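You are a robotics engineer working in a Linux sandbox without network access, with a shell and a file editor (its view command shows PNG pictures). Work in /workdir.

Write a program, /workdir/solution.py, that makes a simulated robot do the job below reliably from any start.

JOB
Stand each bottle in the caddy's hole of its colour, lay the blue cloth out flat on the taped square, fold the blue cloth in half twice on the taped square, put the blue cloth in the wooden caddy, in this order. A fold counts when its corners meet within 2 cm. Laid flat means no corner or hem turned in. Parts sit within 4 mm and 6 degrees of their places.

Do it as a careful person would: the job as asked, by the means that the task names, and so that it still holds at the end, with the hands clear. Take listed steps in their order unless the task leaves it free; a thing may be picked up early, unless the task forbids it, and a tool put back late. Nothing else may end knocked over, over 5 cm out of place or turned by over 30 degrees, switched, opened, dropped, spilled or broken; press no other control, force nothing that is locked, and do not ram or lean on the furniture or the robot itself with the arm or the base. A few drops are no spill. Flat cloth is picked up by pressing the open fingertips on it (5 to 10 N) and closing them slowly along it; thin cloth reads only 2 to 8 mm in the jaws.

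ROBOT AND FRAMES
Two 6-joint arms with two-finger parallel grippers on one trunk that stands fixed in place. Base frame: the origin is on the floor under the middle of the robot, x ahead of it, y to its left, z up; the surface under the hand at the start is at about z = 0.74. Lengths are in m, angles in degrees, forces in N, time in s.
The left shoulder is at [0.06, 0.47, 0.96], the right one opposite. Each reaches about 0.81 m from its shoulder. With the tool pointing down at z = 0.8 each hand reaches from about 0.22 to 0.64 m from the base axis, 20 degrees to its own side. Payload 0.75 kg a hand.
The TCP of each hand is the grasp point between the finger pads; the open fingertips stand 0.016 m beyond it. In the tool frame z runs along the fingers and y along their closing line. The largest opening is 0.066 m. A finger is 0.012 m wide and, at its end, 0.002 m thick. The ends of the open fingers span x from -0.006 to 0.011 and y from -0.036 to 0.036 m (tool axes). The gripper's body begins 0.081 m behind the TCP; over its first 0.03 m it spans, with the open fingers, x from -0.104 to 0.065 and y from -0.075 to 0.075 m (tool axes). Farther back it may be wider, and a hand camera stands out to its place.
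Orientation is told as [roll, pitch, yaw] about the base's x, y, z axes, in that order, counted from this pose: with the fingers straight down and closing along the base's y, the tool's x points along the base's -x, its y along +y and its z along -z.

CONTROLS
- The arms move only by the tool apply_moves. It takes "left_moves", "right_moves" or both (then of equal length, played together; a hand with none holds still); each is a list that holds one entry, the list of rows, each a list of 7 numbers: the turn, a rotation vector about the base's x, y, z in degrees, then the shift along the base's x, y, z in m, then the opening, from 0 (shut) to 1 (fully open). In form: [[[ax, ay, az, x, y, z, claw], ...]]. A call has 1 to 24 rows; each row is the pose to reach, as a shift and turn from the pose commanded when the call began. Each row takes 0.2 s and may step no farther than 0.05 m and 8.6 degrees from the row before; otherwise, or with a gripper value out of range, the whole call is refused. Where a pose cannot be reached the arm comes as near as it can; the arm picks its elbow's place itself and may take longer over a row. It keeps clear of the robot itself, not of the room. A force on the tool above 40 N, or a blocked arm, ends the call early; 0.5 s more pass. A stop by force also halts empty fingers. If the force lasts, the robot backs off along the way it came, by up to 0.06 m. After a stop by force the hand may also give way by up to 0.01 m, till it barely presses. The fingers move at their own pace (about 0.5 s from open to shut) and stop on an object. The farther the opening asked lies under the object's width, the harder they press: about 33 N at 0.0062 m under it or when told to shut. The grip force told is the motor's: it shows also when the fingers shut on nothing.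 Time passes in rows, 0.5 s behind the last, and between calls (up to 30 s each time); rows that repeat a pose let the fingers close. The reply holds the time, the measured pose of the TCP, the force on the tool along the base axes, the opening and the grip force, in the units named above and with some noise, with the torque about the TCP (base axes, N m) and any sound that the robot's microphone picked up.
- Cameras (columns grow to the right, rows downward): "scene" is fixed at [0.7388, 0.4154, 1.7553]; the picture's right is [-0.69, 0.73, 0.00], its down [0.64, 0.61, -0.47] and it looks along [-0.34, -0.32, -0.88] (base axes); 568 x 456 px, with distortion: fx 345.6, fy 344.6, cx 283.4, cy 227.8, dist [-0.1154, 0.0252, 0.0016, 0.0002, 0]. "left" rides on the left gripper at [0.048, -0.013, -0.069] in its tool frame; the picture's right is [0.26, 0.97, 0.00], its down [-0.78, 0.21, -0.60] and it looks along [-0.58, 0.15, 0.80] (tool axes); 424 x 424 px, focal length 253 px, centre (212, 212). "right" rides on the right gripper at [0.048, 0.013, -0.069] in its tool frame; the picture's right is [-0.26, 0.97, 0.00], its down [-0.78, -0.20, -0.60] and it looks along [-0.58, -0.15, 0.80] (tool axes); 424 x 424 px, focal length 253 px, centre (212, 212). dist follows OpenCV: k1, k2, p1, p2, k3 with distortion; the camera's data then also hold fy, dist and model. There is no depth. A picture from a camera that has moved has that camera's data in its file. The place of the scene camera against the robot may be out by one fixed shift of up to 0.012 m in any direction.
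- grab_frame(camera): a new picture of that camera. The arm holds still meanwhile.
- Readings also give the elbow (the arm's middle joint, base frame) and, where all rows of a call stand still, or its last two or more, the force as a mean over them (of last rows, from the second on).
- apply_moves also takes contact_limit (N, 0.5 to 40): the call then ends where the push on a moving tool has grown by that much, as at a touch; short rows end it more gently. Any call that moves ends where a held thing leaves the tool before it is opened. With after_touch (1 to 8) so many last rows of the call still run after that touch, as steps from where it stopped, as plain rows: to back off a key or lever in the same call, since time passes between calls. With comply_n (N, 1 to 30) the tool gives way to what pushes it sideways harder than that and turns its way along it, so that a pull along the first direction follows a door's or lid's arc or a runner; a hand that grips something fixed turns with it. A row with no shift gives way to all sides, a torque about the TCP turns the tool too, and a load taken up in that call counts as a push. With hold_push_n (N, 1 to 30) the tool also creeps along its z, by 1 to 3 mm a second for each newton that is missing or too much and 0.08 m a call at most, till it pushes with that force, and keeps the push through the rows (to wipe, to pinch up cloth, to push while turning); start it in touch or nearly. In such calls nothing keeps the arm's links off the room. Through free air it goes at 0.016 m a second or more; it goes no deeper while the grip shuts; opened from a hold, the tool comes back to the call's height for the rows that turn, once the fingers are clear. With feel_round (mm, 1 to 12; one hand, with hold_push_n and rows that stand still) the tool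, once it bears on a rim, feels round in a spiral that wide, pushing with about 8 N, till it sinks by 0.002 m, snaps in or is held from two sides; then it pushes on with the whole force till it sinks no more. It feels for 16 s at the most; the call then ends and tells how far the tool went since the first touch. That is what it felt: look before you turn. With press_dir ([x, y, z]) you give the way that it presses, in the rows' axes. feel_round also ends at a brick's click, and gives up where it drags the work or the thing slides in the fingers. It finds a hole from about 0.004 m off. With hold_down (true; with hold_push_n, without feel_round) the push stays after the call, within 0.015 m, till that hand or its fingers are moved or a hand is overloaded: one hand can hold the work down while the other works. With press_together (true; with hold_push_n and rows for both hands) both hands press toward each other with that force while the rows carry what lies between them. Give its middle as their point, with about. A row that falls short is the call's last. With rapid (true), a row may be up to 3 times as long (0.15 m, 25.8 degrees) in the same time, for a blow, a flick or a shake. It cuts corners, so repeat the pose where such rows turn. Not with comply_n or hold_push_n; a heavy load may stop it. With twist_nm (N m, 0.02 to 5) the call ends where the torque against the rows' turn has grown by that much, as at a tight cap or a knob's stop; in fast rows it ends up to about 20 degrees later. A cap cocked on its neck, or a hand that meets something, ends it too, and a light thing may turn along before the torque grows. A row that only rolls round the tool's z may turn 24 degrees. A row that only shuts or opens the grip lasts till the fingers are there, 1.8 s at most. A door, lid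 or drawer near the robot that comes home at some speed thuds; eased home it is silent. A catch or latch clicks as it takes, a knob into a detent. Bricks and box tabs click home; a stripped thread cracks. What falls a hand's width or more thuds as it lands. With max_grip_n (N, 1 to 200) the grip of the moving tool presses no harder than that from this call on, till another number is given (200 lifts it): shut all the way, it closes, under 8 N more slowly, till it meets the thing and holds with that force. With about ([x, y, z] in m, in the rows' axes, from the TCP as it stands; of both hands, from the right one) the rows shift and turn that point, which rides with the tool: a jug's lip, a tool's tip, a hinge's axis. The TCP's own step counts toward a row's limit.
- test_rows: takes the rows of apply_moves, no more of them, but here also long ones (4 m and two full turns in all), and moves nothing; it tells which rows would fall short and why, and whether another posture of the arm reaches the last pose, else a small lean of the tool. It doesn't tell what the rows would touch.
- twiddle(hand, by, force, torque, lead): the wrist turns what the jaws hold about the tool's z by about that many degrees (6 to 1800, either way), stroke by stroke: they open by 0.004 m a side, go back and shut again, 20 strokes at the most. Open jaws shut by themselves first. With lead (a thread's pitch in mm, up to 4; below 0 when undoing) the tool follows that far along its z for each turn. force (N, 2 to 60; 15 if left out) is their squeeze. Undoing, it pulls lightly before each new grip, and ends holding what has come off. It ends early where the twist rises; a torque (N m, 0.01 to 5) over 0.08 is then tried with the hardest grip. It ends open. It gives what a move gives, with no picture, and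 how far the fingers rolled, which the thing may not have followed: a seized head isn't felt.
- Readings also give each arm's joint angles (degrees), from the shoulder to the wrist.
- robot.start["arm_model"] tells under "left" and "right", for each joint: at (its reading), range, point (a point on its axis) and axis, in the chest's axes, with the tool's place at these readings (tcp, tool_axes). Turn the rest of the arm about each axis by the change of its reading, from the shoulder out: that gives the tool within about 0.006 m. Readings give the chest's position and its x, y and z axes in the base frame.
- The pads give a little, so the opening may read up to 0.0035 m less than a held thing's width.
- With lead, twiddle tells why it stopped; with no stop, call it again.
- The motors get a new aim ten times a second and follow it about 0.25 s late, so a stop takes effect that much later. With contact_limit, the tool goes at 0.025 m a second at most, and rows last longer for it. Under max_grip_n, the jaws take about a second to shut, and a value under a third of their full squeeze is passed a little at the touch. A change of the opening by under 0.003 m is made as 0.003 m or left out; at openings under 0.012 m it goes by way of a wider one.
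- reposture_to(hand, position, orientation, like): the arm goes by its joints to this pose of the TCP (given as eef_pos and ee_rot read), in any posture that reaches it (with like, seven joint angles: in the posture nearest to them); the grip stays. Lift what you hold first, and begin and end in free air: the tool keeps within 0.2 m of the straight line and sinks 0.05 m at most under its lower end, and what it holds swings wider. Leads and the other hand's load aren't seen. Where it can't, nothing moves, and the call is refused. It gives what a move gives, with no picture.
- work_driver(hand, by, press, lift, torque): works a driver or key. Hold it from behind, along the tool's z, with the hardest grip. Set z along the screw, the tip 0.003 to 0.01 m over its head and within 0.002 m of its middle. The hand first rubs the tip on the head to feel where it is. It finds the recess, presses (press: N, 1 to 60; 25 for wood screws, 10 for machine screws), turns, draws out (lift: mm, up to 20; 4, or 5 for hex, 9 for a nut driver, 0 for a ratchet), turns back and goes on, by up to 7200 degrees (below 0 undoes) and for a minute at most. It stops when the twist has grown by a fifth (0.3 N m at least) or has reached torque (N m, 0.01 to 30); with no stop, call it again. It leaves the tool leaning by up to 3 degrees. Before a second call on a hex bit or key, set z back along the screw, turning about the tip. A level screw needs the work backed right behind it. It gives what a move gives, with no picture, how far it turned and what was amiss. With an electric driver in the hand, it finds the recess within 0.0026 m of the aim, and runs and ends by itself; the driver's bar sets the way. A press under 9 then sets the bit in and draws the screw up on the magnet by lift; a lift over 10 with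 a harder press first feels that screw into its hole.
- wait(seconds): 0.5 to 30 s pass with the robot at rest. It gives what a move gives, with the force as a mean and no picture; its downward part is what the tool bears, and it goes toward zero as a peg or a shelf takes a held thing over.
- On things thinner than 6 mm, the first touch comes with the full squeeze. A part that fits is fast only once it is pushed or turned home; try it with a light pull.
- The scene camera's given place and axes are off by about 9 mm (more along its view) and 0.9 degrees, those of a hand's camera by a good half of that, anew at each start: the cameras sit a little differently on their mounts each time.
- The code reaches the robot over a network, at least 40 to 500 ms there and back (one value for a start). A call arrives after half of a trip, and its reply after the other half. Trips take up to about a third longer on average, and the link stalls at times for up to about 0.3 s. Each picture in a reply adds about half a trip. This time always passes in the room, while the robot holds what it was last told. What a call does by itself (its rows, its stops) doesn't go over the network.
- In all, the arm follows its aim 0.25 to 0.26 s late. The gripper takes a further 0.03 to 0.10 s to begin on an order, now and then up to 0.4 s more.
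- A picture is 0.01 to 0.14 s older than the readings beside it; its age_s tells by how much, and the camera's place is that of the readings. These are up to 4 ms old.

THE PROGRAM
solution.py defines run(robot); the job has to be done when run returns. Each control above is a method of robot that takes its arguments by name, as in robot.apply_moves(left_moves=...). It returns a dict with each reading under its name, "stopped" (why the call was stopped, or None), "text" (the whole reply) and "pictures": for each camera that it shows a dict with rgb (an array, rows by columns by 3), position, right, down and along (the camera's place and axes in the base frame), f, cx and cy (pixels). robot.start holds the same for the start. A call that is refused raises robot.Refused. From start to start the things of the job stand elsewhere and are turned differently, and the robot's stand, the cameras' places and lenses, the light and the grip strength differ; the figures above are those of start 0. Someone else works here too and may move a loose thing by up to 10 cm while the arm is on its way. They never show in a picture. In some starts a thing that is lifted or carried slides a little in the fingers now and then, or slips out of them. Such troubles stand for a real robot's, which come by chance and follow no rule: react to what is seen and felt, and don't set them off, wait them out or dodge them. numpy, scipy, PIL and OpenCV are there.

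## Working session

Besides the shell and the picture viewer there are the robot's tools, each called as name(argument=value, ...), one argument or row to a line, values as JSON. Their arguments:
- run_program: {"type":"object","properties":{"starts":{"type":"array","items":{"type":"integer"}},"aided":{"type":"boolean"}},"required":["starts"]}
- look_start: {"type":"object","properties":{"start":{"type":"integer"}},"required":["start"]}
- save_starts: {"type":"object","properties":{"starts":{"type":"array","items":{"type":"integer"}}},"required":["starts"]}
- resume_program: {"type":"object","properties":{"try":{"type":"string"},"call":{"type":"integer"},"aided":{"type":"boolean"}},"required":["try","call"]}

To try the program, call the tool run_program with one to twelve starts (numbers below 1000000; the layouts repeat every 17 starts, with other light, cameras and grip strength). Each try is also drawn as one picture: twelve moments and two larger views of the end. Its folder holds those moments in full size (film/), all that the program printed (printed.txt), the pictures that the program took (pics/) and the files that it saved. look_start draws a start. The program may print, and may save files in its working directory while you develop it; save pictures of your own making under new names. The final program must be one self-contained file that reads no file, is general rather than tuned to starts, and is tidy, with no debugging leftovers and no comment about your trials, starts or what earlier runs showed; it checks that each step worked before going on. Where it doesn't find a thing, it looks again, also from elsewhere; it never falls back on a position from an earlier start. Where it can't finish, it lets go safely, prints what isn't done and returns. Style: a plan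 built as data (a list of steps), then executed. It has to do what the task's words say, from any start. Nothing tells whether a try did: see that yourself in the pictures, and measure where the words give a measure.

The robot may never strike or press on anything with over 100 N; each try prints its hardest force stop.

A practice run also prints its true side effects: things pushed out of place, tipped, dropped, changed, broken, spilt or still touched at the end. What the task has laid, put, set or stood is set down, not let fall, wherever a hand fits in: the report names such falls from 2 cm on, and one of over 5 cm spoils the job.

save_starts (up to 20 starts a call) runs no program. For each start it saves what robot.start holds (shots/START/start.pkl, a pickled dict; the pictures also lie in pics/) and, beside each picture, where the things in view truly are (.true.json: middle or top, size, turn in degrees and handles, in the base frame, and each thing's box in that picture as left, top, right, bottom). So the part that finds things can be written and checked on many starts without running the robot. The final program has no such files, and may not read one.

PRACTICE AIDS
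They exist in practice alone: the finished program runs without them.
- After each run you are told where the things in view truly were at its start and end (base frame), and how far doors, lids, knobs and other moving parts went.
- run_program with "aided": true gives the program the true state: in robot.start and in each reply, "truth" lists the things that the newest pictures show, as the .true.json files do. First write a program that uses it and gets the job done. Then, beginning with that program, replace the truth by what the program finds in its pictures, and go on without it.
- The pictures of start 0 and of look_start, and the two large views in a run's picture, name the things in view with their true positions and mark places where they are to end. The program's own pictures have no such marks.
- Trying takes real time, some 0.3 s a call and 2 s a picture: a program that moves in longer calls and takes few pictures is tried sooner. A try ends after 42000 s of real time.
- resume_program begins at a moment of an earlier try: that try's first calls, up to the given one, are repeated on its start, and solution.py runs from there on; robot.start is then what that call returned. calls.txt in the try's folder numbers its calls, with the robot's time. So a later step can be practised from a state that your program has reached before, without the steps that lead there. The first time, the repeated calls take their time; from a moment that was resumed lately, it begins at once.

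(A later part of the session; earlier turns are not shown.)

```bash
cd /workdir/dev && cat m5_cloth.py | sed -n 1,520p
```

```text
# ---------------------------------------------------------------- handling the cloth

HOVER, HANG = 0.09, 0.37
PRESS, FIRM_PRESS, CLOTH_GRIP = 7.0, 15.0, 16.0
LEANS = (0, 8, 16, 24, 32, -8, -16)
# A pinch leaves a crease, and a creased corner curls: so the cloth is taken this far from its corners.
OFF_CORNER, HEM_BITE, TIP_BITE, CORNER_BITE = 0.035, 0.028, 0.03, 0.034
# A ridge is pinched up that far from the cloth's edge and that wide; the later ones are tried after a miss.
RIDGES = ((0.02, 0.039), (0.028, 0.046), (0.02, 0.054))
DOUBLE_RIDGES = ((0.009, 0.052), (0.007, 0.046), (0.009, 0.06))
# How thick a pinch of both layers of the halved cloth reads, and how high it is lifted to arch the hems.
BOTH_LAYERS, TENT = (0.0029, 0.007), 0.05
# The first fold is laid down turned by so much, so that both arms reach the second.
FOLD_HEADING = -22.0
# The way into the tray, told from its middle: x, y, height, and the wrist's tilt ahead and away from the bottles.
# It curves in from the tray's far side, which turns the trailing cloth so that it fits between the walls.
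TOWPATH = ((0.034, 0.277, 0.025, 15, 0), (0.068, 0.226, 0.028, 20, 0), (0.067, 0.163, 0.034, 20, 0), (0.06, 0.138, 0.055, 20, 0),
           (0.046, 0.094, 0.06, 20, 0), (0.017, 0.028, 0.052, 10, 10), (-0.02, -0.041, 0.03, 0, 22), (-0.023, -0.046, 0.016, 0, 22))
STRAIGHT = ((0.022, 0.265, 0.025, 15, 0), (0.027, 0.21, 0.028, 20, 0), (0.019, 0.163, 0.034, 20, 0), (0.015, 0.138, 0.055, 20, 0), (0.011, 0.09, 0.06, 20, 0), (0.003, 0.02, 0.052, 10, 10), (-0.007, -0.045, 0.03, 0, 22), (-0.008, -0.052, 0.016, 0, 22))  #dev
CURVED = TOWPATH  #dev
TOW_LEVER = 0.095
# How far the robot's platform stands out from its middle, and how high over the table.
PLATFORM = (0.178, 0.095)
# Where the left hand goes to look for the cloth, and the right hand likewise: place and heading.
SEARCH = (((-0.05, 0.3), 0), ((-0.05, 0.12), -30), ((-0.08, 0.5), 40))


class Miss(Trouble):
    """A pinch has not caught the cloth as it should."""


def overlooking(hand):
    return to([-0.08, SIDE[hand] * 0.21, TABLE + 0.35], tool(-SIDE[hand] * 90, 10), 1.0)


def tilted(R, way, degrees):
    """The axes R with the wrist swung toward the heading way."""
    return exp_rot(np.radians(degrees) * np.r_[along(way + 90), 0]) @ R


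class Pinch:
    """Where and how a hand presses its open fingertips down, inset from a place on the cloth's edge."""

    def __init__(self, arm, edge, outward, inset, opening, yaw, lean, layers):
        self.arm, self.hand, self.edge, self.outward, self.inset = arm, arm.name, edge, outward, inset
        self.opening, self.yaw, self.lean, self.layers = opening, yaw, lean, layers
        self.R, self.vertex, self.berth = tool(yaw, lean), None, 0.0
        # How hard it presses, how far the hand follows the outer finger, and how thick the catch may read.
        self.force, self.sweep, self.catch = PRESS, 0.0, (0.0, JAW)

    @property
    def place(self):
        return self.edge - self.inset * self.outward

    @cached_property
    def shape(self):
        return hand_shape(at(self.place), self.R, self.opening)

    @property
    def awkwardness(self):
        return abs(self.lean) / 20 + max(0.0, abs(wrap(self.yaw - self.arm.facing(self.place))) - 100) / 40


class EdgePinch(Pinch):
    """One fingertip on the table beside the cloth's edge, the other bite inside it. sense: which finger is outside."""

    def __init__(self, arm, edge, outward, bite, sense, lean, layers=1, vertex=None, margin=0.02):
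        opening = min(JAW, bite + margin)
        super().__init__(arm, edge, outward, bite - opening / 2, opening, heading(outward) - 90 * sense, lean, layers)
        self.R, self.bite, self.vertex = tilted(self.R, heading(outward), 1 + layers), bite, vertex


class RidgePinch(Pinch):
    """Both fingertips on the cloth, on either side of a line that is to become a fold."""

    def __init__(self, arm, edge, outward, ridge, yaw, lean, layers=1):
        super().__init__(arm, edge, outward, *ridge, yaw, lean, layers)
        self.berth = 0.02
        if layers > 1:
            self.catch = BOTH_LAYERS


def easiest(pinches):
    if not pinches:
        raise Trouble("the cloth is out of reach")
    return min(pinches, key=lambda pinch: pinch.awkwardness)


class Carry:
    """The hands that hold the cloth, moved as one. way: the heading across the held edge or ridge."""

    def __init__(self, arms, way, stretch=0.0):
        self.middle, self.way = np.mean([arm.aim[0][:2] for arm in arms], 0), way
        self.holds = {}
        for arm in arms:
            offset = np.r_[arm.aim[0][:2] - self.middle, 0]
            self.holds[arm.name] = offset + stretch / 2 * unit(offset), arm.aim[1]

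    def leg(self, middle, height, way, tilt=0.0, step=0.025):
        turn = exp_rot(np.radians(way - self.way) * UP)
        return leg(step, **{hand: to(at(middle, height) + turn @ offset, tilted(turn @ R, way, tilt))
                            for hand, (offset, R) in self.holds.items()})

    def hoist(self, height, goal, way, tilt=0.0):
        """The legs that lift the cloth till it hangs free, and swing it round to a place."""
        shares = np.linspace(0, 1, 5)
        return [self.leg(self.middle, 0.5 * height, self.way),
                *(self.leg(self.middle + s * (goal - self.middle), height, self.way + s * (way - self.way), s * tilt) for s in shares),
                leg(rows=2, **{hand: to() for hand in self.holds})]


class Cloth:
    """Both hands' work on the cloth."""

    def __init__(self, rig, bottles):
        self.rig, self.bottles, self.arms = rig, bottles, rig.arms
        self.chance = np.random.default_rng(0)
        self.chance = np.random.default_rng(START)  #dev
        self.seen, self.seen_at, self.flat_sides = None, None, CLOTH
        # The corners that were seen not to lie flat, and those that were bent back since the cloth was laid out.
        self.unruly, self.bent = None, []
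        # In a row: pinches that caught nothing, spreads, and spreads that came out nearly flat.
        self.misses, self.spreads, self.near_misses = 0, 0, 0

    @property
    def leniency(self):
        """How much more than at first a result may be off, once the work has gone on for long."""
        return 0.006 * max(0.0, self.rig.time / 1000 - 1.8)

    # Looking.

    def outline(self):
        """The cloth on and around the square, seen anew if a hand has moved since."""
        if self.seen_at != self.rig.moves:
            self.move(leg(**{hand: overlooking(hand) for hand in HANDS}), leg(rows=2, left=to(), right=to()))
            self.seen, self.seen_at, self.unruly = Outline([self.rig.look(hand) for hand in HANDS]), self.rig.moves, None
            report_cloth(self.seen)  #dev
        return self.seen

    def unruly_corners(self):
        """The corners of the spread cloth that stand up or are turned in, as a look from low across it shows them."""
        outline = self.outline()
        if self.unruly is None:
            self.move(leg(**{h: to(at(outline.centre + [0, SIDE[h] * 0.06], 0.1), tool(-SIDE[h] * 90, 55)) for h in HANDS}),
                      leg(rows=2, left=to(), right=to()))
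            views = [self.rig.look(hand) for hand in HANDS]
            flaws = [outline.flaw(corner, views[corner // 2]) for corner in range(4)]
            self.unruly = [corner for corner in range(4) if flaws[corner] > 0.01 + 0.002 * self.bent.count(corner) + self.leniency]
            if self.unruly:
                self.move(leg(**{hand: overlooking(hand) for hand in HANDS}))
            self.seen_at = self.rig.moves
            SPY.log[-1]["tag"], SPY.log[-2]["tag"] = "lowr", "lowl"; report_corners(outline, views, flaws)  #dev
        return self.unruly

    def find(self):
        """The cloth wherever it lies."""
        heap = Outline([self.rig.look("scene")], (0.05, 0.0), 0.65)
        for place, yaw in SEARCH:
            if heap.area > HEAP_AREA:
                break
            self.move(leg(**{h: to(at(np.array(place) * [1, SIDE[h]], 0.35), tool(SIDE[h] * yaw), 1.0) for h in HANDS}),
                      leg(left=to(), right=to()))
            heap = max((Outline([self.rig.look(h)], (0.05, 0.0), 0.65) for h in HANDS), key=lambda found: found.area)
        if heap.area < HEAP_AREA:
            raise Trouble("the blue cloth is not to be seen")
        return heap

    def aim_anew(self, pinch):
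        """Corrects a pinch by a look from close above."""
        near = Outline([self.rig.look(pinch.hand)], pinch.place, 0.16)
        SPY.log[-1]["tag"] = "hover"  #dev
        if pinch.vertex is not None:
            shifts = [v.place - pinch.vertex.place for v in near.vertices if v.outward @ pinch.vertex.outward > 0.8]
            shift = min(shifts, key=np.linalg.norm, default=np.ones(2))
            if np.linalg.norm(shift) < 0.018:
                pinch.edge = pinch.edge + shift
                say("   vertex shift", pinch.hand, np.round(shift * 1000, 1))  #dev
                return
        steps = np.arange(0.025, -0.025, -0.001)
        inside = [step for step in steps if near.found and near.depth(pinch.edge + step * pinch.outward) > 0]
        say("   edge shift", pinch.hand, np.round(inside[:1], 3))  #dev
        if not inside or inside[0] == steps[0]:
            raise Trouble("the cloth's edge is not where it was")
        pinch.edge = pinch.edge + inside[0] * pinch.outward

    # Pinching.

    def feasible(self, pinches):
        """Those of the pinches that the arm can make clear of the robot's platform, the caddy and its bottles."""
        return [pinch for pinch in pinches if pinch.place[0] > TABLE_EDGE + 0.02 and self.is_clear(pinch.shape)
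                and all(pinch.arm.reaches(at(pinch.place, height), pinch.R) for height in (0, 0.04))]

    def edge_pinches(self, hand, edge, outward, bite, sense, **more):
        return self.feasible(EdgePinch(self.arms[hand], edge, outward, bite, sense, lean, **more) for lean in LEANS)

    def is_clear(self, shape):
        caddy, low = self.bottles.caddy, shape[shape[:, 2] < TABLE + RIM + 0.008, :2]
        if shape[shape[:, 2] < TABLE + PLATFORM[1], 0].min() < self.rig.calibration.stand()[0][0] + PLATFORM[0]:
            return False
        return self.bottles.clearance(shape) > 0.012 and (caddy.in_tray(low, -0.008).all() or not caddy.covers(low, 0.008).any())

    def holds(self, hand):
        return self.arms[hand].claw < 0.01 and self.arms[hand].opening > 0.0004

    def check_holds(self, hands):
        if not all(self.holds(hand) for hand in hands):
            raise Trouble("the cloth is not in the fingers")

    def approach(self, *pinches):
        """Goes over the places to pinch and looks at them again."""
        self.move(leg(**{p.hand: to(at(p.place + p.berth * p.outward, HOVER), p.R, 1.0) for p in pinches}),
                  leg(**{p.hand: to() for p in pinches}))
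        for pinch in pinches:
            self.aim_anew(pinch)

    def move(self, *legs, free=True, **options):
        """Plays the legs with cloth in the fingers, and goes on where the robot takes its settling for a loss."""
        paths = self.rig.route(legs)
        for _ in range(4):
            try:
                return self.rig.follow(paths, free, **options)
            except Stopped as stop:
                if "left the tool" not in str(stop):
                    raise
            gaps = sum(cdist([self.arms[hand].aim[0]], [waypoint[0] for waypoint in path])[0] for hand, path in paths.items())
            paths = {hand: path[-1 - gaps[::-1].argmin():] for hand, path in paths.items()}
        raise Trouble("the cloth keeps slipping")

    def take(self, *pinches):
        """Presses the open fingertips down, shuts them slowly and lifts a little."""
        hands = [pinch.hand for pinch in pinches]

        def goals(height=0.0, shut=0.0, push=None):
            floors = {p: p.layers * LAYER / 2 + CADDY_FLOOR * self.bottles.caddy.in_tray(p.place) for p in pinches}
            return {p.hand: to(at(p.place - p.sweep * shut * p.opening / 2 * p.outward, floors[p] + height), p.R,
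                               (1 - shut) * p.opening / JAW, push[p.hand] if push else 0.0) for p in pinches}

        self.misses += 1
        self.move(leg(0.03, **goals(0.02)), leg(0.01, **goals(0.007)))
        self.rig.settle(hands, 0.0015)
        self.move(leg(**goals()), free=False)
        push = self.rig.press({p.hand: p.force for p in pinches})
        start = {p.hand: (p.arm.pose()[0], p.arm.force[2]) for p in pinches}  #dev
        narrow = 1 - 0.013 / pinches[0].opening
        self.move(leg(rows=5, **goals(0.0, narrow, push)), free=False, max_grip_n=200)
        light = {p.hand: push[p.hand] * PRESS / p.force for p in pinches}
        for share in (1.0, 0.5, 0.0):
            shut = goals(0.0, 1.0, {hand: share * light[hand] for hand in hands})
            self.move(leg(**shut), leg(rows=2, **shut), free=False, max_grip_n=CLOTH_GRIP)
            if all(p.arm.opening < 0.003 + p.layers * LAYER for p in pinches):
                break
            say("   reshut", [p.arm.opening for p in pinches])  #dev
        for p in pinches:  #dev
            say("   shut", p.hand, "lean", p.lean, "op", round(p.arm.opening * 1000, 1), "grip", p.arm.grip, "off", np.round((start[p.hand][0] - at(p.place)) * 1000, 1), "slid", np.round((p.arm.pose()[0] - start[p.hand][0])[:2] * 1000, 1), "F", start[p.hand][1], p.arm.force[2])  #dev
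        if not all(self.holds(p.hand) and p.catch[0] < p.arm.opening < p.catch[1] for p in pinches):
            self.move(leg(rows=2, **goals(0.0, narrow)), leg(rows=3, **goals(0.0, narrow, light)), leg(rows=5, **goals(push=light)),
                      leg(**goals(push=light)), leg(0.015, **goals(0.03)), free=False)
            raise Miss("the fingers have not caught the cloth")
        self.move(leg(0.012, rows=2, **{h: to(at(self.arms[h].pose()[0], 0.026), claw=0.0) for h in hands}))
        for pinch in pinches:  #dev
            TUNE["pics"] and (self.rig.look(pinch.hand, "up"), report_hold(pinch))  #dev
        self.check_holds(hands)
        self.misses = 0

    def let_go(self, hands):
        """Opens the fingers a little and draws them off the cloth, the way they point."""
        def drawn(back, rise, more):
            return {h: to(self.arms[h].aim[0] - back * self.arms[h].pose()[1][:, 2] + rise * UP,
                          claw=(self.arms[h].opening + more) / JAW) for h in hands}

        say("   set", cloth_mm(), spread_of(), "tilt", [np.round(np.degrees(np.arcsin(self.arms[h].pose()[1][:2, 2]))).tolist() for h in hands])  #dev
        self.move(leg(rows=2, **drawn(0, 0.002, 0.012)), leg(**{h: to() for h in hands}), leg(0.012, **drawn(0.035, 0.002, 0.012)),
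                  leg(0.03, **drawn(0.05, 0.06, 0.028)), free=False)

    def heap_on_square(self, hand):
        """Carries the cloth that hangs from one hand to the square, and draws it out there."""
        mirror = [1, SIDE[hand]]
        self.move(leg(0.03, **{hand: to(at(self.arms[hand].aim[0], 0.3))}), leg(**{OTHER[hand]: resting(OTHER[hand])}),
                  leg(**{hand: to(at(np.array([-0.1, -0.05]) * mirror, 0.27), tool(-45 * SIDE[hand]))}),
                  leg(0.035, **{hand: to(at(np.array([0.03, 0.05]) * mirror, 0.05))}),
                  leg(0.03, **{hand: to(at(np.array([0.07, 0.08]) * mirror, 0.02))}))
        self.let_go([hand])

    def set_free(self):
        """Lays down what the hands still hold, and lifts them off."""
        holding = [hand for hand in HANDS if self.holds(hand)]
        places = {hand: self.arms[hand].aim[0] for hand in HANDS}
        empty = {h: to(at(places[h], max(0.14, places[h][2] - TABLE)), claw=1.0) for h in HANDS if h not in holding}
        if empty:
            self.move(leg(rows=2, **{h: to(claw=max(self.arms[h].claw, 0.5)) for h in empty}), leg(0.03, **empty))
        if len(holding) == 1:
            self.move(leg(**{h: to(at(places[h], max(0.25, places[h][2] - TABLE))) for h in empty}), leg(**{h: resting(h) for h in empty}))
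        if len(holding) == 1 and (places[holding[0]][2] > TABLE + 0.1 or (np.abs(places[holding[0]][:2]) > SQUARE_HALF).any()):
            self.heap_on_square(holding[0])
        elif holding:
            middle = np.mean([places[h][:2] for h in holding], 0)
            shift = (np.clip(middle, -0.08, 0.08) - middle) * (len(holding) - 1)
            try:
                self.move(leg(0.03, **{h: to(places[h] + np.r_[shift / 2, 0]) for h in holding}),
                          leg(0.03, **{h: to(at(places[h][:2] + shift, 0.015)) for h in holding}), free=False)
            except Stopped:
                self.let_go(holding[:1])
                raise
            self.let_go(holding)

    def draw_in(self, carry, length, y, glide, tilt):
        """Lets the hanging cloth down beyond the table's edge and draws it in; the edge smooths its lower corners."""
        self.check_holds(HANDS)
        stations = ((-0.03, length - 0.005), (-0.012, length - 0.04), (0.2 * length, 0.45 * length),
                    (0.45 * length, 0.27 * length), (length - 0.008, glide))
        return [carry.leg([TABLE_EDGE + x, y], height, 0, tilt, 0.008 + length / 14) for x, height in stations]

    # Bringing it to the square.

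    def middle_pinch(self, heap, whim):
        """A pinch with both fingertips on the cloth, as near its middle as may be. whim: a shift and a turn off that."""
        spots = [spot for spot in grid(heap.centre, 0.16, 0.02) if heap.depth(spot) > 0.012]
        for spot in sorted(spots, key=lambda spot: dist(spot, heap.centre + whim[:2])):
            arm = self.arms[HANDS[int(spot[1] < 0)]]
            for turn in (0, -45, 45):
                yaw = arm.facing(spot) + whim[2] + turn
                options = self.feasible(Pinch(arm, spot, along(yaw + 90), 0.0, JAW, yaw, lean, 3) for lean in LEANS)
                if options:
                    return easiest(options)
        raise Trouble("the cloth is out of reach")

    def fetch(self):
        """Takes the cloth by its middle and lays it on the square."""
        whim = self.chance.uniform(-1, 1, 3) * [0.03, 0.03, 80] * (self.misses > 0)
        pinch = self.middle_pinch(self.find(), whim)
        for height in (0.22, 0.14):
            hand = pinch.hand
            self.move(leg(**{hand: to(at(pinch.place, height), pinch.R, 1.0), OTHER[hand]: resting(OTHER[hand])}),
                      leg(**{hand: to()}))
            heap = Outline([self.rig.look(hand)], pinch.place, 0.22)
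            if not heap.found:
                raise Trouble("the cloth is not where it was")
            pinch = self.middle_pinch(heap, whim)
        if self.misses or self.bottles.caddy.in_tray(pinch.place):
            pinch.force = FIRM_PRESS
        say("FETCH", pinch.hand, pinch.place)  #dev
        self.move(leg(**{pinch.hand: to(at(pinch.place, HOVER), pinch.R, 1.0)}))
        self.take(pinch)
        self.heap_on_square(pinch.hand)

    # Opening it up.

    def trail(self, hand):
        """Lets the cloth hang from one hand and draws it out across the square; the other hand then looks."""
        other, side = OTHER[hand], SIDE[hand]
        start, end = np.array([-0.18, -0.14 * side]), np.array([0.11, 0.17 * side])
        way = unit(end - start)
        R = tool(heading(way) - 90 * side)
        self.move(leg(**{hand: to(at((self.arms[hand].aim[0][:2] + start) / 2, 0.25)), other: resting(other)}),
                  leg(**{hand: to(at(start, HANG), R)}), leg(rows=3, **{hand: to()}),
                  leg(0.035, **{hand: to(at(end - 0.11 * way, 0.04))}), leg(0.03, **{hand: to(at(end, 0.02))}))
        self.check_holds([hand])
        self.move(leg(**{other: overlooking(other)}), leg(**{other: to()}))
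        outline = Outline([self.rig.look(other)])
        SPY.log[-1]["tag"] = "trail"  #dev
        return outline

    def tip_pinches(self, hand, vertex):
        """The pinches at a pointed place, each with how little it is liked."""
        return [(pinch.awkwardness + abs(turn) / 25 + 1.5 * (sense != SIDE[hand]), pinch) for turn, sense in product((0, -25, 25), (1, -1))
                for pinch in self.edge_pinches(hand, vertex.place, along(heading(vertex.outward) + turn), TIP_BITE, sense, vertex=vertex)]

    def first_hold(self, outline):
        options = [(min(vertex.unlike_corner, 6.0) + cost / 2 + self.chance.random(), pinch)
                   for vertex in sorted(outline.vertices, key=lambda v: v.unlike_corner)[:5]
                   for hand in HANDS for cost, pinch in self.tip_pinches(hand, vertex)]
        return min(options, key=lambda option: option[0], default=(0, None))[1]

    def second_hold(self, holder, outline):
        """Where the free hand takes the trailing cloth, and how long the trail is."""
        p, R = holder.pose()
        length = np.linalg.norm(outline.points - p[:2], axis=1).max() if outline.found else 0.0
        options = []
        for vertex in outline.vertices:
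            span, flaw = dist(vertex.place, p[:2]), min(vertex.unlike_corner, 4.0) / 2
            dislike = flaw + 60 * (length - span)
            if length > 0.29:
                dislike = min(dislike + 1.5, 2 * flaw + 60 * max(0.0, span - 0.265) + 100 * max(0.0, 0.21 - span))
            if dislike < 6:
                options += [(dislike + cost / 3, pinch) for cost, pinch in self.tip_pinches(OTHER[holder.name], vertex)
                            if cdist(pinch.shape, hand_shape(p, R)).min() > 0.035]
        if not options:
            raise Trouble("the trailing cloth shows no tip to take")
        return min(options, key=lambda option: option[0])[1], length

    def open_up(self, held):
        """Passes the cloth from hand to hand by its lowest tip till both hold it far apart, and lays it out."""
        say("OPEN UP", held.hand, np.round(held.edge, 3), round(held.vertex.unlike_corner, 1))  #dev
        self.move(leg(**{OTHER[held.hand]: resting(OTHER[held.hand])}))
        self.approach(held)
        self.take(held)
        for passes in range(4):
            second, length = self.second_hold(held.arm, self.trail(held.hand))
            report_hold(held); say("TRAIL", round(length, 3), (np.round(second.edge, 3), round(dist(second.edge, held.arm.pose()[0][:2]), 3), round(second.vertex.angle), round(second.vertex.unlike_corner, 1)))  #dev
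            self.approach(second)
            try:
                self.take(second)
            except Miss:
                say("   second hold missed")  #dev
                if self.misses > 1 or passes == 3:
                    raise
                self.move(leg(0.03, **{second.hand: to(at(second.place, HOVER))}))
                continue
            if length > 0.24 or passes == 3:
                break
            self.let_go([held.hand])
            held = second
        carry = self.hang_taut(dict.fromkeys(HANDS, tool(0)), 0.36)
        self.move(*self.draw_in(carry, 0.25, 0.0, 0.04, 0), carry.leg([0.11, 0], 0.03, 0), free=False)
        self.let_go(HANDS)

    def hang_taut(self, axes, widest):
        """Lets the cloth hang between both hands beyond the table's edge, and draws them apart till it is taut."""
        arms = self.arms
        left, right = (arms[h].pose()[0][:2] for h in HANDS)
        width, turn, goal = dist(left, right) - 0.01, wrap(heading(left - right) - 90), np.array([TABLE_EDGE - 0.025, 0.0])

        def pair(middle, height, share=1.0):
            goals = {}
            for h in HANDS:
                p = at(middle + SIDE[h] * width / 2 * along(90 + (1 - share) * turn), height)
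                spin = arms[h].yaw_of(at(goal), axes[h]) - arms[h].yaw_of(*arms[h].aim)
                goals[h] = to(p, between((*arms[h].aim, 0, 0), (p, axes[h], 0, 0), [share], spin)[0][1])
            return goals

        self.move(leg(0.03, **pair((left + right) / 2, 0.14, 0.0)), leg(**pair((left + right) / 4 + 0.3 * goal, 0.24, 0.5)),
                  leg(**pair(0.6 * goal, 0.3)), leg(**pair(goal, 0.29)))
        while width < widest:
            self.check_holds(HANDS)
            width += 0.012
            self.move(leg(rows=2, **pair(goal, 0.29)), free=False)
            reached = dist(*(arms[h].pose()[0] for h in HANDS))
            say("   stretch", round(width, 3), round(reached, 3), [arms[h].force.tolist() for h in HANDS], [arms[h].opening for h in HANDS])  #dev
            if reached < width - 0.009:
                return Carry(arms.values(), 0, reached - 0.001 - width)
        return Carry(arms.values(), 0)

    def hem_pinches(self, left, right, outward):
        """The best two pinches for the hem between two corners, with how little they are liked; or None."""
        options = []
        for hand, corner, other in (("left", left, right), ("right", right, left)):
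            inward = unit(other.place - corner.place)
            sense = 1 if wrap(heading(outward) - heading(inward)) > 0 else -1
            options.append(self.edge_pinches(hand, corner.place + OFF_CORNER * inward, outward, HEM_BITE, sense))
        pairs = [(sum(abs(pinch.lean - 16) / 30 for pinch in pair), pair) for pair in product(*options)
                 if cdist(pair[0].shape, pair[1].shape).min() > 0.045]
        return min(pairs, key=lambda option: option[0], default=None)

    def best_hem(self, outline):
        """The two pinches for the likeliest hem that the hands can take, or None."""
        options = []
        for doubt, first, second in sorted(outline.hems(), key=lambda hem: hem[0])[:6]:
            outward = along(heading(second.place - first.place) - 90)
            best = self.hem_pinches(*sorted((first, second), key=lambda vertex: -vertex.place[1]), outward)
            say("  hem", round(doubt, 1), np.round(first.place, 3), np.round(second.place, 3), best and (round(best[0], 1), [p.lean for p in best[1]]))  #dev
            if best:
                options.append((doubt + best[0] / 2 + (1 + self.spreads) * self.chance.random(), best[1]))
        return min(options, key=lambda option: option[0], default=(0, None))[1]

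    def spread(self, pair):
        """Takes the cloth by the ends of one hem and lays it out."""
        pair[0].force = pair[1].force = self.chance.choice(TUNE["hem_forces"])  #dev
        say("SPREAD", round(OFF_CORNER * 1000), "bite", pair[0].bite, "sense", round(wrap(pair[0].yaw - heading(pair[0].outward)) / -90), "force", pair[0].force, [np.round(p.edge, 3) for p in pair])  #dev
        self.approach(*pair)
        self.take(*pair)
        carry = self.hang_taut({p.hand: tool(-90 * SIDE[p.hand], max(p.lean, 8)) for p in pair}, 0.277 - 2 * OFF_CORNER)
        depth = np.clip(CLOTH.sum() - dist(*(arm.pose()[0] for arm in self.arms.values())) - 2 * OFF_CORNER, *CLOTH)
        end = depth - CLOTH.mean() / 2 - pair[0].bite - 0.005
        self.move(*self.draw_in(carry, 0.25, 0.0, 0.045, 25), carry.leg([end - 0.008, 0], 0.045, 0, 25, 0.02),
                  carry.leg([end, 0], 0.035, 0, 25, 0.012), free=False)
        self.let_go(HANDS)

    def uncurl(self, corner):
        """Strokes a corner out and bends it the other way, by drawing it up into a low ridge between the fingertips."""
        place, outward = self.outline().apex(corner)
        self.bent.append(corner)
        pinch = easiest(self.feasible(Pinch(arm, place, outward, 0.023, 0.034, heading(outward) - 90 * sense, lean, 1)
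                                      for arm, sense, lean in product(self.arms.values(), (1, -1), LEANS)))
        hand, share = pinch.hand, 0.4 + 0.15 * self.bent.count(corner)
        middle = pinch.place + 0.0045 * np.sign(pinch.lean) * along(pinch.yaw)
        say("UNCURL", corner, hand, "lean", pinch.lean, "share", share)  #dev

        def goal(inset, height, shut=0.0, push=0.0):
            return {hand: to(at(middle - inset * outward, height), pinch.R, (1 - shut) * pinch.opening / JAW, push)}

        self.move(leg(**{OTHER[hand]: resting(OTHER[hand])}), leg(**goal(0.034, 0.1)), leg(0.025, **goal(0.034, 0.009)))
        self.rig.settle([hand])
        self.move(leg(0.01, **goal(0.002, 0.005)), leg(**goal(0, 0.001)), free=False)
        push = self.rig.press({hand: 4.0})[hand]
        self.move(leg(rows=3, **goal(0, 0.001, share, push)), leg(rows=4, **goal(0, 0.001, share, push)),
                  leg(rows=3, **goal(0, 0.001, 0, push)), leg(**goal(0, 0.001, 0, push)),
                  leg(0.015, **goal(0, 0.03)), leg(**goal(0, 0.1)), free=False, max_grip_n=200)

    def is_laid_out(self):
        """Whether the whole cloth lies in one layer on the square, but for the tips of its corners."""
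        outline, slack = self.outline(), 0.007 + 0.001 * min(self.near_misses, 3) + self.leniency / 3
        return outline.found and outline.is_spread(slack) and outline.gaps.max() < 0.022 and outline.is_on_square()

    def is_flat(self):
        flat = self.is_laid_out() and not self.unruly_corners()
        if flat:
            self.flat_sides = self.outline().sides
        return flat

    def flatten(self):
        """Does the next thing toward a cloth that lies flat on the square."""
        outline = self.outline()
        if self.is_laid_out() and all(self.bent.count(corner) < 2 for corner in self.unruly_corners()):
            return self.uncurl(self.unruly_corners()[0])
        self.bent = []
        if outline.area < HEAP_AREA or np.abs(outline.centre).max() > SQUARE_HALF.min():
            return self.fetch()
        self.near_misses += outline.is_spread(0.015)
        hem = (self.spreads < 4 or outline.is_spread(0.015)) and outline.area > 0.42 * CLOTH.prod() and self.best_hem(outline)
        self.spreads = self.spreads + 1 if hem else 0
```

```bash
cd /workdir/dev && cat m5_cloth.py | sed -n 520,660p; cat m6_plan.py; cat m3_see_cloth.py
```

```text
        self.spreads = self.spreads + 1 if hem else 0
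        if hem:
            return self.spread(hem)
        held = self.first_hold(outline)
        return self.open_up(held) if held else self.fetch()

    # Folding: the line of the fold is pinched up and lifted, so that the two halves hang together.

    def first_fold_place(self):
        """Where the middle of the halved cloth is to lie: on the square, and within the right arm's reach."""
        place, arm = np.array([-0.055, -0.022]), self.arms["right"]
        beyond = arm.overreach(at(place + 0.044 * along(FOLD_HEADING)), tool(FOLD_HEADING, -8)) + 0.004
        return place - np.clip(beyond, 0.0, 0.03) * along(arm.facing(place))

    def fold_once(self):
        say("FOLD 1", "Q"); SPY.fold_at = SPY.n  #dev
        outline, ridge = self.outline(), RIDGES[self.misses % len(RIDGES)]
        near_right, far_right, far_left, near_left = outline.box
        left, right = (near_left + far_left) / 2, (near_right + far_right) / 2
        across = unit(left - right)
        pair = (RidgePinch(self.arms["left"], left, across, ridge, heading(-across), 16),
                RidgePinch(self.arms["right"], right, -across, ridge, heading(across), 16))
        self.approach(*pair)
        self.take(*pair)
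        self.spreads, self.near_misses, self.bent = 0, 0, []
        carry, length = Carry(self.arms.values(), heading(across) - 90, 0.004), (outline.sides[0] - ridge[1]) / 2
        on = np.array([TABLE_EDGE + length, -0.025])
        end = self.first_fold_place() + (outline.sides[0] / 4 - ridge[1] / 2 + 0.004) * along(FOLD_HEADING)
        self.move(*carry.hoist(0.14, np.array([TABLE_EDGE - 0.033, on[1]]), 0, 25))
        self.move(*self.draw_in(carry, length, on[1], 0.02, 25),
                  *(carry.leg(on + s * (end - on), 0.02, s * FOLD_HEADING, 25, 0.018) for s in (0.3, 0.6, 0.94)),
                  carry.leg(end, 0.008, FOLD_HEADING, 25, 0.008), free=False)
        self.let_go(HANDS)

    def is_folded(self, outline, parts, slack):
        """Whether the outline is that of the flat cloth divided into parts; layers that do not meet make it larger."""
        if not outline.found:
            return False
        slack += self.leniency
        slack += TUNE["loose"] * (parts[1] == 2)  #dev
        excess = np.sort(outline.sides) - np.sort(self.flat_sides / parts)
        say("   excess", parts, np.round(excess * 1000, 1), "fill", round(outline.area / outline.sides.prod(), 3), "gaps", np.round(outline.gaps * 1000))  #dev
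        return excess.sum() < slack and np.abs(excess).max() < slack + 0.004 and outline.area > 0.85 * outline.sides.prod()

    def is_halved(self):
        outline = self.outline()
        return self.is_folded(outline, [2, 1], 0.009) and (np.abs(outline.centre) < SQUARE_HALF - 0.06).all()

    def fold_twice(self):
        """The right hand lifts the middle of the first fold; the two hems rise into one arch, which the left hand takes."""
        outline, left, right = self.outline(), self.arms["left"], self.arms["right"]
        middles = (outline.box + np.roll(outline.box, 1, 0)) / 2
        ends = middles[::2] if dist(*middles[::2]) < dist(*middles[1::2]) else middles[1::2]
        hems, fold = sorted(ends, key=lambda end: end @ [1, -1])
        way, ridge = unit(fold - hems), DOUBLE_RIDGES[self.misses % len(DOUBLE_RIDGES)]
        trial = {k: self.chance.choice(TUNE[k]) for k in ("aside", "low", "tent", "shift", "stretch")}  #dev
        fold = fold + trial["shift"] * along(heading(way) + 90)  #dev
        for lean in (-8, -4, 0, 4, 8):
            pinch = RidgePinch(right, fold, way, ridge, heading(way), lean, 2)
            if right.reaches(at(pinch.place), pinch.R):
                break
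        say("FOLD 2", np.round(hems, 3), np.round(fold, 3), round(heading(way)), "lean", lean, "ridge", ridge, {k: float(v) for k, v in trial.items()})  #dev
        self.move(leg(left=to(at(hems - 0.04 * way, 0.12), tool(heading(way), 32), 1.0)))
        self.approach(pinch)
        self.take(pinch)
        arch = right.pose()[0][:2] - (dist(hems, fold) - 0.024 - pinch.inset) * way
        TENT, arch = trial["tent"], arch + trial["aside"] * along(heading(way) + 90)  #dev
        self.move(leg(0.015, right=to(at(right.aim[0], TENT)), left=to(at(arch - 0.015 * way, TENT + 0.03))),
                  leg(0.015, left=to(at(arch, trial["low"]))), leg(left=to()))
        self.rig.settle(["left"], 0.003, 0.004)
        TUNE["pics"] and self.rig.look("left", "open"); say("   open", cloth_mm(), np.round((left.pose()[0] - left.aim[0]) * 1000, 1), left.force)  #dev
        self.move(leg(rows=4, left=to(claw=0.3)), free=False, max_grip_n=200)
        self.move(leg(left=to(claw=0.0)), leg(rows=2, left=to()), free=False, max_grip_n=CLOTH_GRIP)
        TUNE["pics"] and self.rig.look("left", "shut"); say("   arch", round(left.opening * 1000, 1), left.grip, round(right.opening * 1000, 1), cloth_mm(), spread_of())  #dev
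        level = right.aim[0] - dist(left.pose()[0], right.pose()[0]) * np.r_[way, 0]
        self.move(leg(0.015, left=to(level, tool(heading(way), 18)), right=to(R=tool(heading(way), -12))))
        self.check_holds(HANDS)
        length, carry = (outline.sides.max() - ridge[1]) / 2 - 0.008, Carry(self.arms.values(), heading(-way) - 90, trial["stretch"])
        self.move(*carry.hoist(0.145, np.array([TABLE_EDGE - 0.033, 0.0]), 0, 25))
        TUNE["pics"] and self.rig.look("left", "hang"); say("   hang", round(left.opening * 1000, 1), round(right.opening * 1000, 1), cloth_mm(), spread_of())  #dev
        self.move(*self.draw_in(carry, length, 0.0, 0.022, 25), carry.leg([-0.006, 0], 0.022, 0, 25, 0.018),
                  carry.leg([0, 0], 0.011, 0, 25, 0.008), free=False)
        self.let_go(HANDS)

    def is_quartered(self):
        return self.is_folded(self.outline(), [2, 2], 0.007)

    # Putting it away.

    def tow(self, arm, way, path):
        """The legs that drag the cloth along a path by one corner; the hand turns with the cloth as it trails behind."""
        carry, here, legs = Carry([arm], way), np.r_[arm.aim[0][:2], arm.aim[0][2] - TABLE, 0, 0], []
        for goal in path:
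            steps = int(np.ceil(dist(here[:3], goal[:3]) / 0.016))
            stride = (goal - here) / steps
            for _ in range(steps):
                here, way = here + stride, heading(TOW_LEVER * along(way) + stride[:2])
                p, R, _, _ = carry.leg(here[:2], here[2], way, here[3])[0][arm.name]
                legs.append(leg(**{arm.name: to(p, tilted(R, way + 90, here[4]))}))
        return legs

    def stow(self):
        """Takes the folded cloth by the corner where its folds meet, and draws it over the caddy's rim into the tray."""
        say("STOW")  #dev
        outline = self.outline()
        corner, outward = outline.box[1], along(outline.skew - 45)
        vertex = next((vertex for vertex in outline.vertices if dist(vertex.place, corner) < 0.015), None)
        self.move(leg(left=resting("left")))
        self.bottles.find_caddy_again()
        caddy, bite = self.bottles.caddy, CORNER_BITE + 0.005 * (self.misses % 3)
        pinch = easiest(self.edge_pinches("right", vertex.place if vertex else corner, outward, bite, -1,
                                          layers=4, vertex=vertex, margin=0.01))
        pinch.sweep, pinch.catch = 1.0, (0.0025, JAW)
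        self.approach(pinch)
        self.take(pinch)
        TOWPATH = globals()[(which := self.chance.choice(TUNE["path"]))]; say("   path", which, "bite", bite)  #dev
        legs = self.tow(pinch.arm, heading(outward),
                        [np.r_[caddy.tray + x * along(caddy.yaw) + y * along(caddy.yaw + 90), rest] for x, y, *rest in TOWPATH])
        self.move(*legs[:len(legs) // 2])
        TUNE["pics"] and (self.rig.look("right", "hangr"), say("   hang", cloth_mm(), spread_of()))  #dev
        self.check_holds(["right"])
        self.move(*legs[len(legs) // 2:], free=False)
        self.let_go(["right"])

    def is_stowed(self):
        """Whether the cloth lies in the tray, and is still folded as it was."""
        if self.seen_at == self.rig.moves and self.outline().area > HEAP_AREA and self.outline().is_on_square():
            return False
        caddy = self.bottles.caddy
        views = [self.bottles.look_from(caddy.tray - 0.06 * along(yaw), 0.26, yaw) for yaw in (caddy.yaw - 90, caddy.yaw + 90)]
        outline = Outline(views, caddy.tray, 0.2, CADDY_FLOOR + LAYER)
        SPY.log[-1]["tag"], SPY.log[-2]["tag"] = "end", "end2"; say("END", cloth_mm(), spread_of(), outline.found and (np.round(outline.sides, 3), np.round(outline.gaps, 3)))  #dev
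        return self.is_folded(outline, [2, 2], 0.012) and caddy.in_tray(outline.points, 0.012).all()
# ---------------------------------------------------------------- the plan

TIME_LIMIT = 3800.0


class Step(NamedTuple):
    """One part of the job. act is repeated till is_done sees its result; set_free tidies up after a mishap."""

    name: str
    is_done: Callable
    act: Callable
    set_free: Callable
    tries: int
    # Whether the step can only begin on what the one before it has left.
    builds_on_last: bool = False


def make_plan(rig):
    bottles = Bottles(rig)
    cloth = Cloth(rig, bottles)
    return [
        Step("find the taped square", rig.has_bearings, rig.get_bearings, rig.rest, 3),
        Step("stand each bottle in its hole", bottles.all_stand, bottles.stand_next, bottles.set_free, 20),
        Step("lay the cloth flat on the square", cloth.is_flat, cloth.flatten, cloth.set_free, 60),
        Step("fold the cloth in half", cloth.is_halved, cloth.fold_once, cloth.set_free, 18, True),
        Step("fold the cloth in half again", cloth.is_quartered, cloth.fold_twice, cloth.set_free, 30, True),
        Step("put the cloth in the caddy", cloth.is_stowed, cloth.stow, cloth.set_free, 12, True),
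        Step("take the hands clear", rig.is_resting, rig.rest, rig.rest, 2),
    ]


def execute(plan, mishaps, in_time):
    """Works through the plan, going back where an earlier result is lost; gives the steps left undone."""
    index, tries = 0, [0] * len(plan)
    while index < len(plan):
        step = plan[index]
        try:
            if step.is_done():
                say("DONE", step.name); SPY.save()  #dev
                index += 1
                continue
            if step.builds_on_last and not plan[index - 1].is_done():
                index -= 1
                continue
            if tries[index] >= step.tries or not in_time():
                break
            step.act()
        except mishaps as mishap:
            print(f"{step.name}: {mishap}")
            say("MISHAP", step.name, mishap)  #dev
            for _ in range(3):
                with suppress(*mishaps):
                    step.set_free()
                    break
        tries[index] += 1
        if tries[index] > step.tries:
            break
    return plan[index:]


def run(robot):
    rig, mishaps = Rig(robot), (Trouble, robot.Refused)
    undone = execute(make_plan(rig), mishaps, lambda: rig.time < TIME_LIMIT)
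    if undone:
        with suppress(*mishaps):
            rig.rest()
    print("Not done: " + "; ".join(step.name for step in undone) if undone else "All steps are done.")
# ---------------------------------------------------------------- seeing the cloth

CLOTH = np.array([0.256, 0.274])
HEAP_AREA, STRIDE, LAYER = 0.006, 0.002, 0.002


def blueness(view):
    """Per pixel: about 1 on the blue cloth, 0 or less on the table and the other things."""
    red, green, blue = np.moveaxis(view.log - view.grey, -1, 0)
    return np.minimum(blue - red, 2.6 * (blue - green))


def side_of(points):
    """The line through a stretch of outline, its direction from first to last, and how much it wavers."""
    line = fit_line(points)
    way = np.array([line[1], -line[0]])
    return line, way * np.sign(way @ (points[-1] - points[0]) + 1e-12), float(np.std(points @ line[:2]))


class Vertex:
    """A pointed place of an outline, with the ways along its two sides."""

    def __init__(self, points, index):
        self.index = index
        sides = [side_of(points[(index + sign * np.arange(3, 18)) % len(points)]) for sign in (-1, 1)]
        self.ways = np.array([side[1] for side in sides])
        self.angle = (heading(self.ways[0]) - heading(self.ways[1])) % 360
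        self.outward = -along(heading(self.ways[1]) + self.angle / 2)
        self.apex = crossing(sides[0][0], sides[1][0])
        self.blunt = float(np.linalg.norm(points - self.apex, axis=1).min())
        self.waver = sides[0][2] + sides[1][2]
        self.place = self.apex if self.blunt < 0.005 else points[index]

    @property
    def unlike_corner(self):
        """Below about 2 for a corner of the cloth that lies free."""
        return abs(self.angle - 88) / 15 + max(0.0, self.blunt - 0.0015) / 0.0015 + self.waver / 0.0012


class Outline:
    """The cloth's outline on the table, anticlockwise, as far as all the views agree on it."""

    def __init__(self, views, centre=(0.0, 0.0), reach=0.32, height=LAYER):
        cell = reach / 250
        run = np.arange(-250, 251) * cell
        places = at(np.asarray(centre)[:2] + np.stack(np.meshgrid(run, run), -1), height)
        blue = np.full(places.shape[:2], np.inf)
        for view in views:
            shade, clear = np.moveaxis(view.sample(np.dstack([blueness(view), view.clear]), places), -1, 0)
            blue = np.where(clear > 0.99, np.minimum(blue, shade), blue)
        unseen = np.isinf(blue)
        unseen[[0, -1]] = unseen[:, [0, -1]] = True
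        mask = cv2.morphologyEx((~unseen & (blue > 0.27)).astype(np.uint8), cv2.MORPH_CLOSE, np.ones((3, 3), np.uint8))
        contours = cv2.findContours(mask, cv2.RETR_EXTERNAL, cv2.CHAIN_APPROX_NONE)[0]
        contour = max(contours, key=cv2.contourArea, default=None)
        self.area = 0.0 if contour is None else cv2.contourArea(contour) * cell ** 2
        self.found, self.vertices = self.area > 0.0008, []
        if not self.found:
            return
        moments = cv2.moments(contour)
        self.centre = places[0, 0, :2] + cell * np.array([moments["m10"], moments["m01"]]) / moments["m00"]
        ring = gaussian_filter1d(contour[::-1, 0].astype(float), 0.0012 / cell, axis=0, mode="wrap")
        lengths = np.r_[0, np.cumsum(np.linalg.norm(np.diff(ring, axis=0), axis=1))] * cell
        ring = np.stack([np.interp(np.arange(0, lengths[-1], STRIDE), lengths, column) for column in ring.T], -1)
        self.points = places[0, 0, :2] + cell * ring
        self.true_edge = read_pixels(cv2.dilate(unseen.astype(np.float32), np.ones((5, 5), np.uint8)), ring) < 0.01
        back, on = np.roll(self.points, 10, 0) - self.points, np.roll(self.points, -10, 0) - self.points
        angles = np.degrees(np.arctan2(back[:, 1], back[:, 0]) - np.arctan2(on[:, 1], on[:, 0])) % 360
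        pointed = (angles < 145) & (angles == minimum_filter1d(angles, 19, mode="wrap"))
        pointed &= minimum_filter1d(self.true_edge, 21, mode="wrap")
        self.vertices = [Vertex(self.points, index) for index in np.flatnonzero(pointed)]

    def depth(self, place):
        """How far a place lies inside the outline; below zero outside it."""
        return cv2.pointPolygonTest(self.points.astype(np.float32) * 1000, tuple(1000 * float(x) for x in place[:2]), True) / 1000

    def hems(self):
        """(doubt, corner, corner) for the pairs of vertices that may be the two ends of one hem, anticlockwise."""
        found = []
        for first, second in permutations(self.vertices, 2):
            chord, length = second.place - first.place, dist(second.place, first.place)
            aims = abs(wrap(heading(first.ways[1]) - heading(chord))) + abs(wrap(heading(second.ways[0]) - heading(-chord)))
            stretch = np.roll(self.points, -first.index, 0)[:(second.index - first.index) % len(self.points) + 1]
            bulge = np.abs((stretch - first.place) @ along(heading(chord) - 90)).max()
            misfit = max(0.0, CLOTH[0] - length) / 0.02 + max(0.0, length - CLOTH[1]) / 0.005
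            flaws = sorted(min(vertex.unlike_corner, 5.0) for vertex in (first, second))
            doubt = aims / 18 + min(bulge, 0.04) / 0.025 + misfit + flaws[0] / 1.5 + flaws[1] / 4
            if doubt < 7.5:
                found.append((doubt, first, second))
        return found

    @cached_property
    def box(self):
        """The near right, far right, far left and near left corner of the smallest rectangle around the outline."""
        corners = cv2.boxPoints(cv2.minAreaRect(self.points.astype(np.float32) * 1000)).astype(float) / 1000
        return np.array(sorted(corners, key=lambda corner: (heading(corner - corners.mean(0)) + 180) % 360))

    @property
    def sides(self):
        """The box's length away from the robot, and across."""
        return np.linalg.norm(self.box[[1, 3]] - self.box[0], axis=1)

    @property
    def skew(self):
        return heading(self.box[1] - self.box[0])

    @property
    def gaps(self):
        """How far the box's corners lie off the cloth."""
        return np.array([-self.depth(corner) for corner in self.box])

    def apex(self, index):
        """Where the cloth's corner at that corner of the box would be if it lay flat, and the way it points."""
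        offsets, lines = self.points - self.box[index], []
        ways = unit(self.box[[index - 1, index - 3]] - self.box[index])
        for way in ways:
            run, aside = offsets @ way, np.abs(offsets @ along(heading(way) + 90))
            hem = self.points[(run > 0.04) & (run < 0.12) & (aside < 0.035)]
            if len(hem) < 10:
                return self.box[index], -unit(ways.sum(0))
            lines.append(fit_line(hem))
        return crossing(*lines), -unit(ways.sum(0))

    def flaw(self, index, view):
        """By how much the corner at that corner of the box is turned in or stands up. view: one from low across the cloth."""
        apex, outward = self.apex(index)
        blunt, low = max(0.0, -self.depth(apex)), Outline([view], apex, 0.1)
        if not low.found or not low.true_edge.any():
            return blunt
        beyond = ((low.points[low.true_edge] - apex) @ outward).max() + 0.6 * blunt
        return max(blunt, beyond * (view.p[2] - TABLE) / ((apex - view.p[:2]) @ outward) + LAYER)

    def is_spread(self, slack):
        """Whether the outline is as long and as wide as the whole cloth, and fills its box."""
        return (np.sort(self.sides) > CLOTH - slack).all() and self.area > (0.965 - 4 * slack) * self.sides.prod()

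    def is_on_square(self):
        return (np.abs(self.points).max(0) < SQUARE_HALF + 0.005).all() and abs(self.skew) < 12
```

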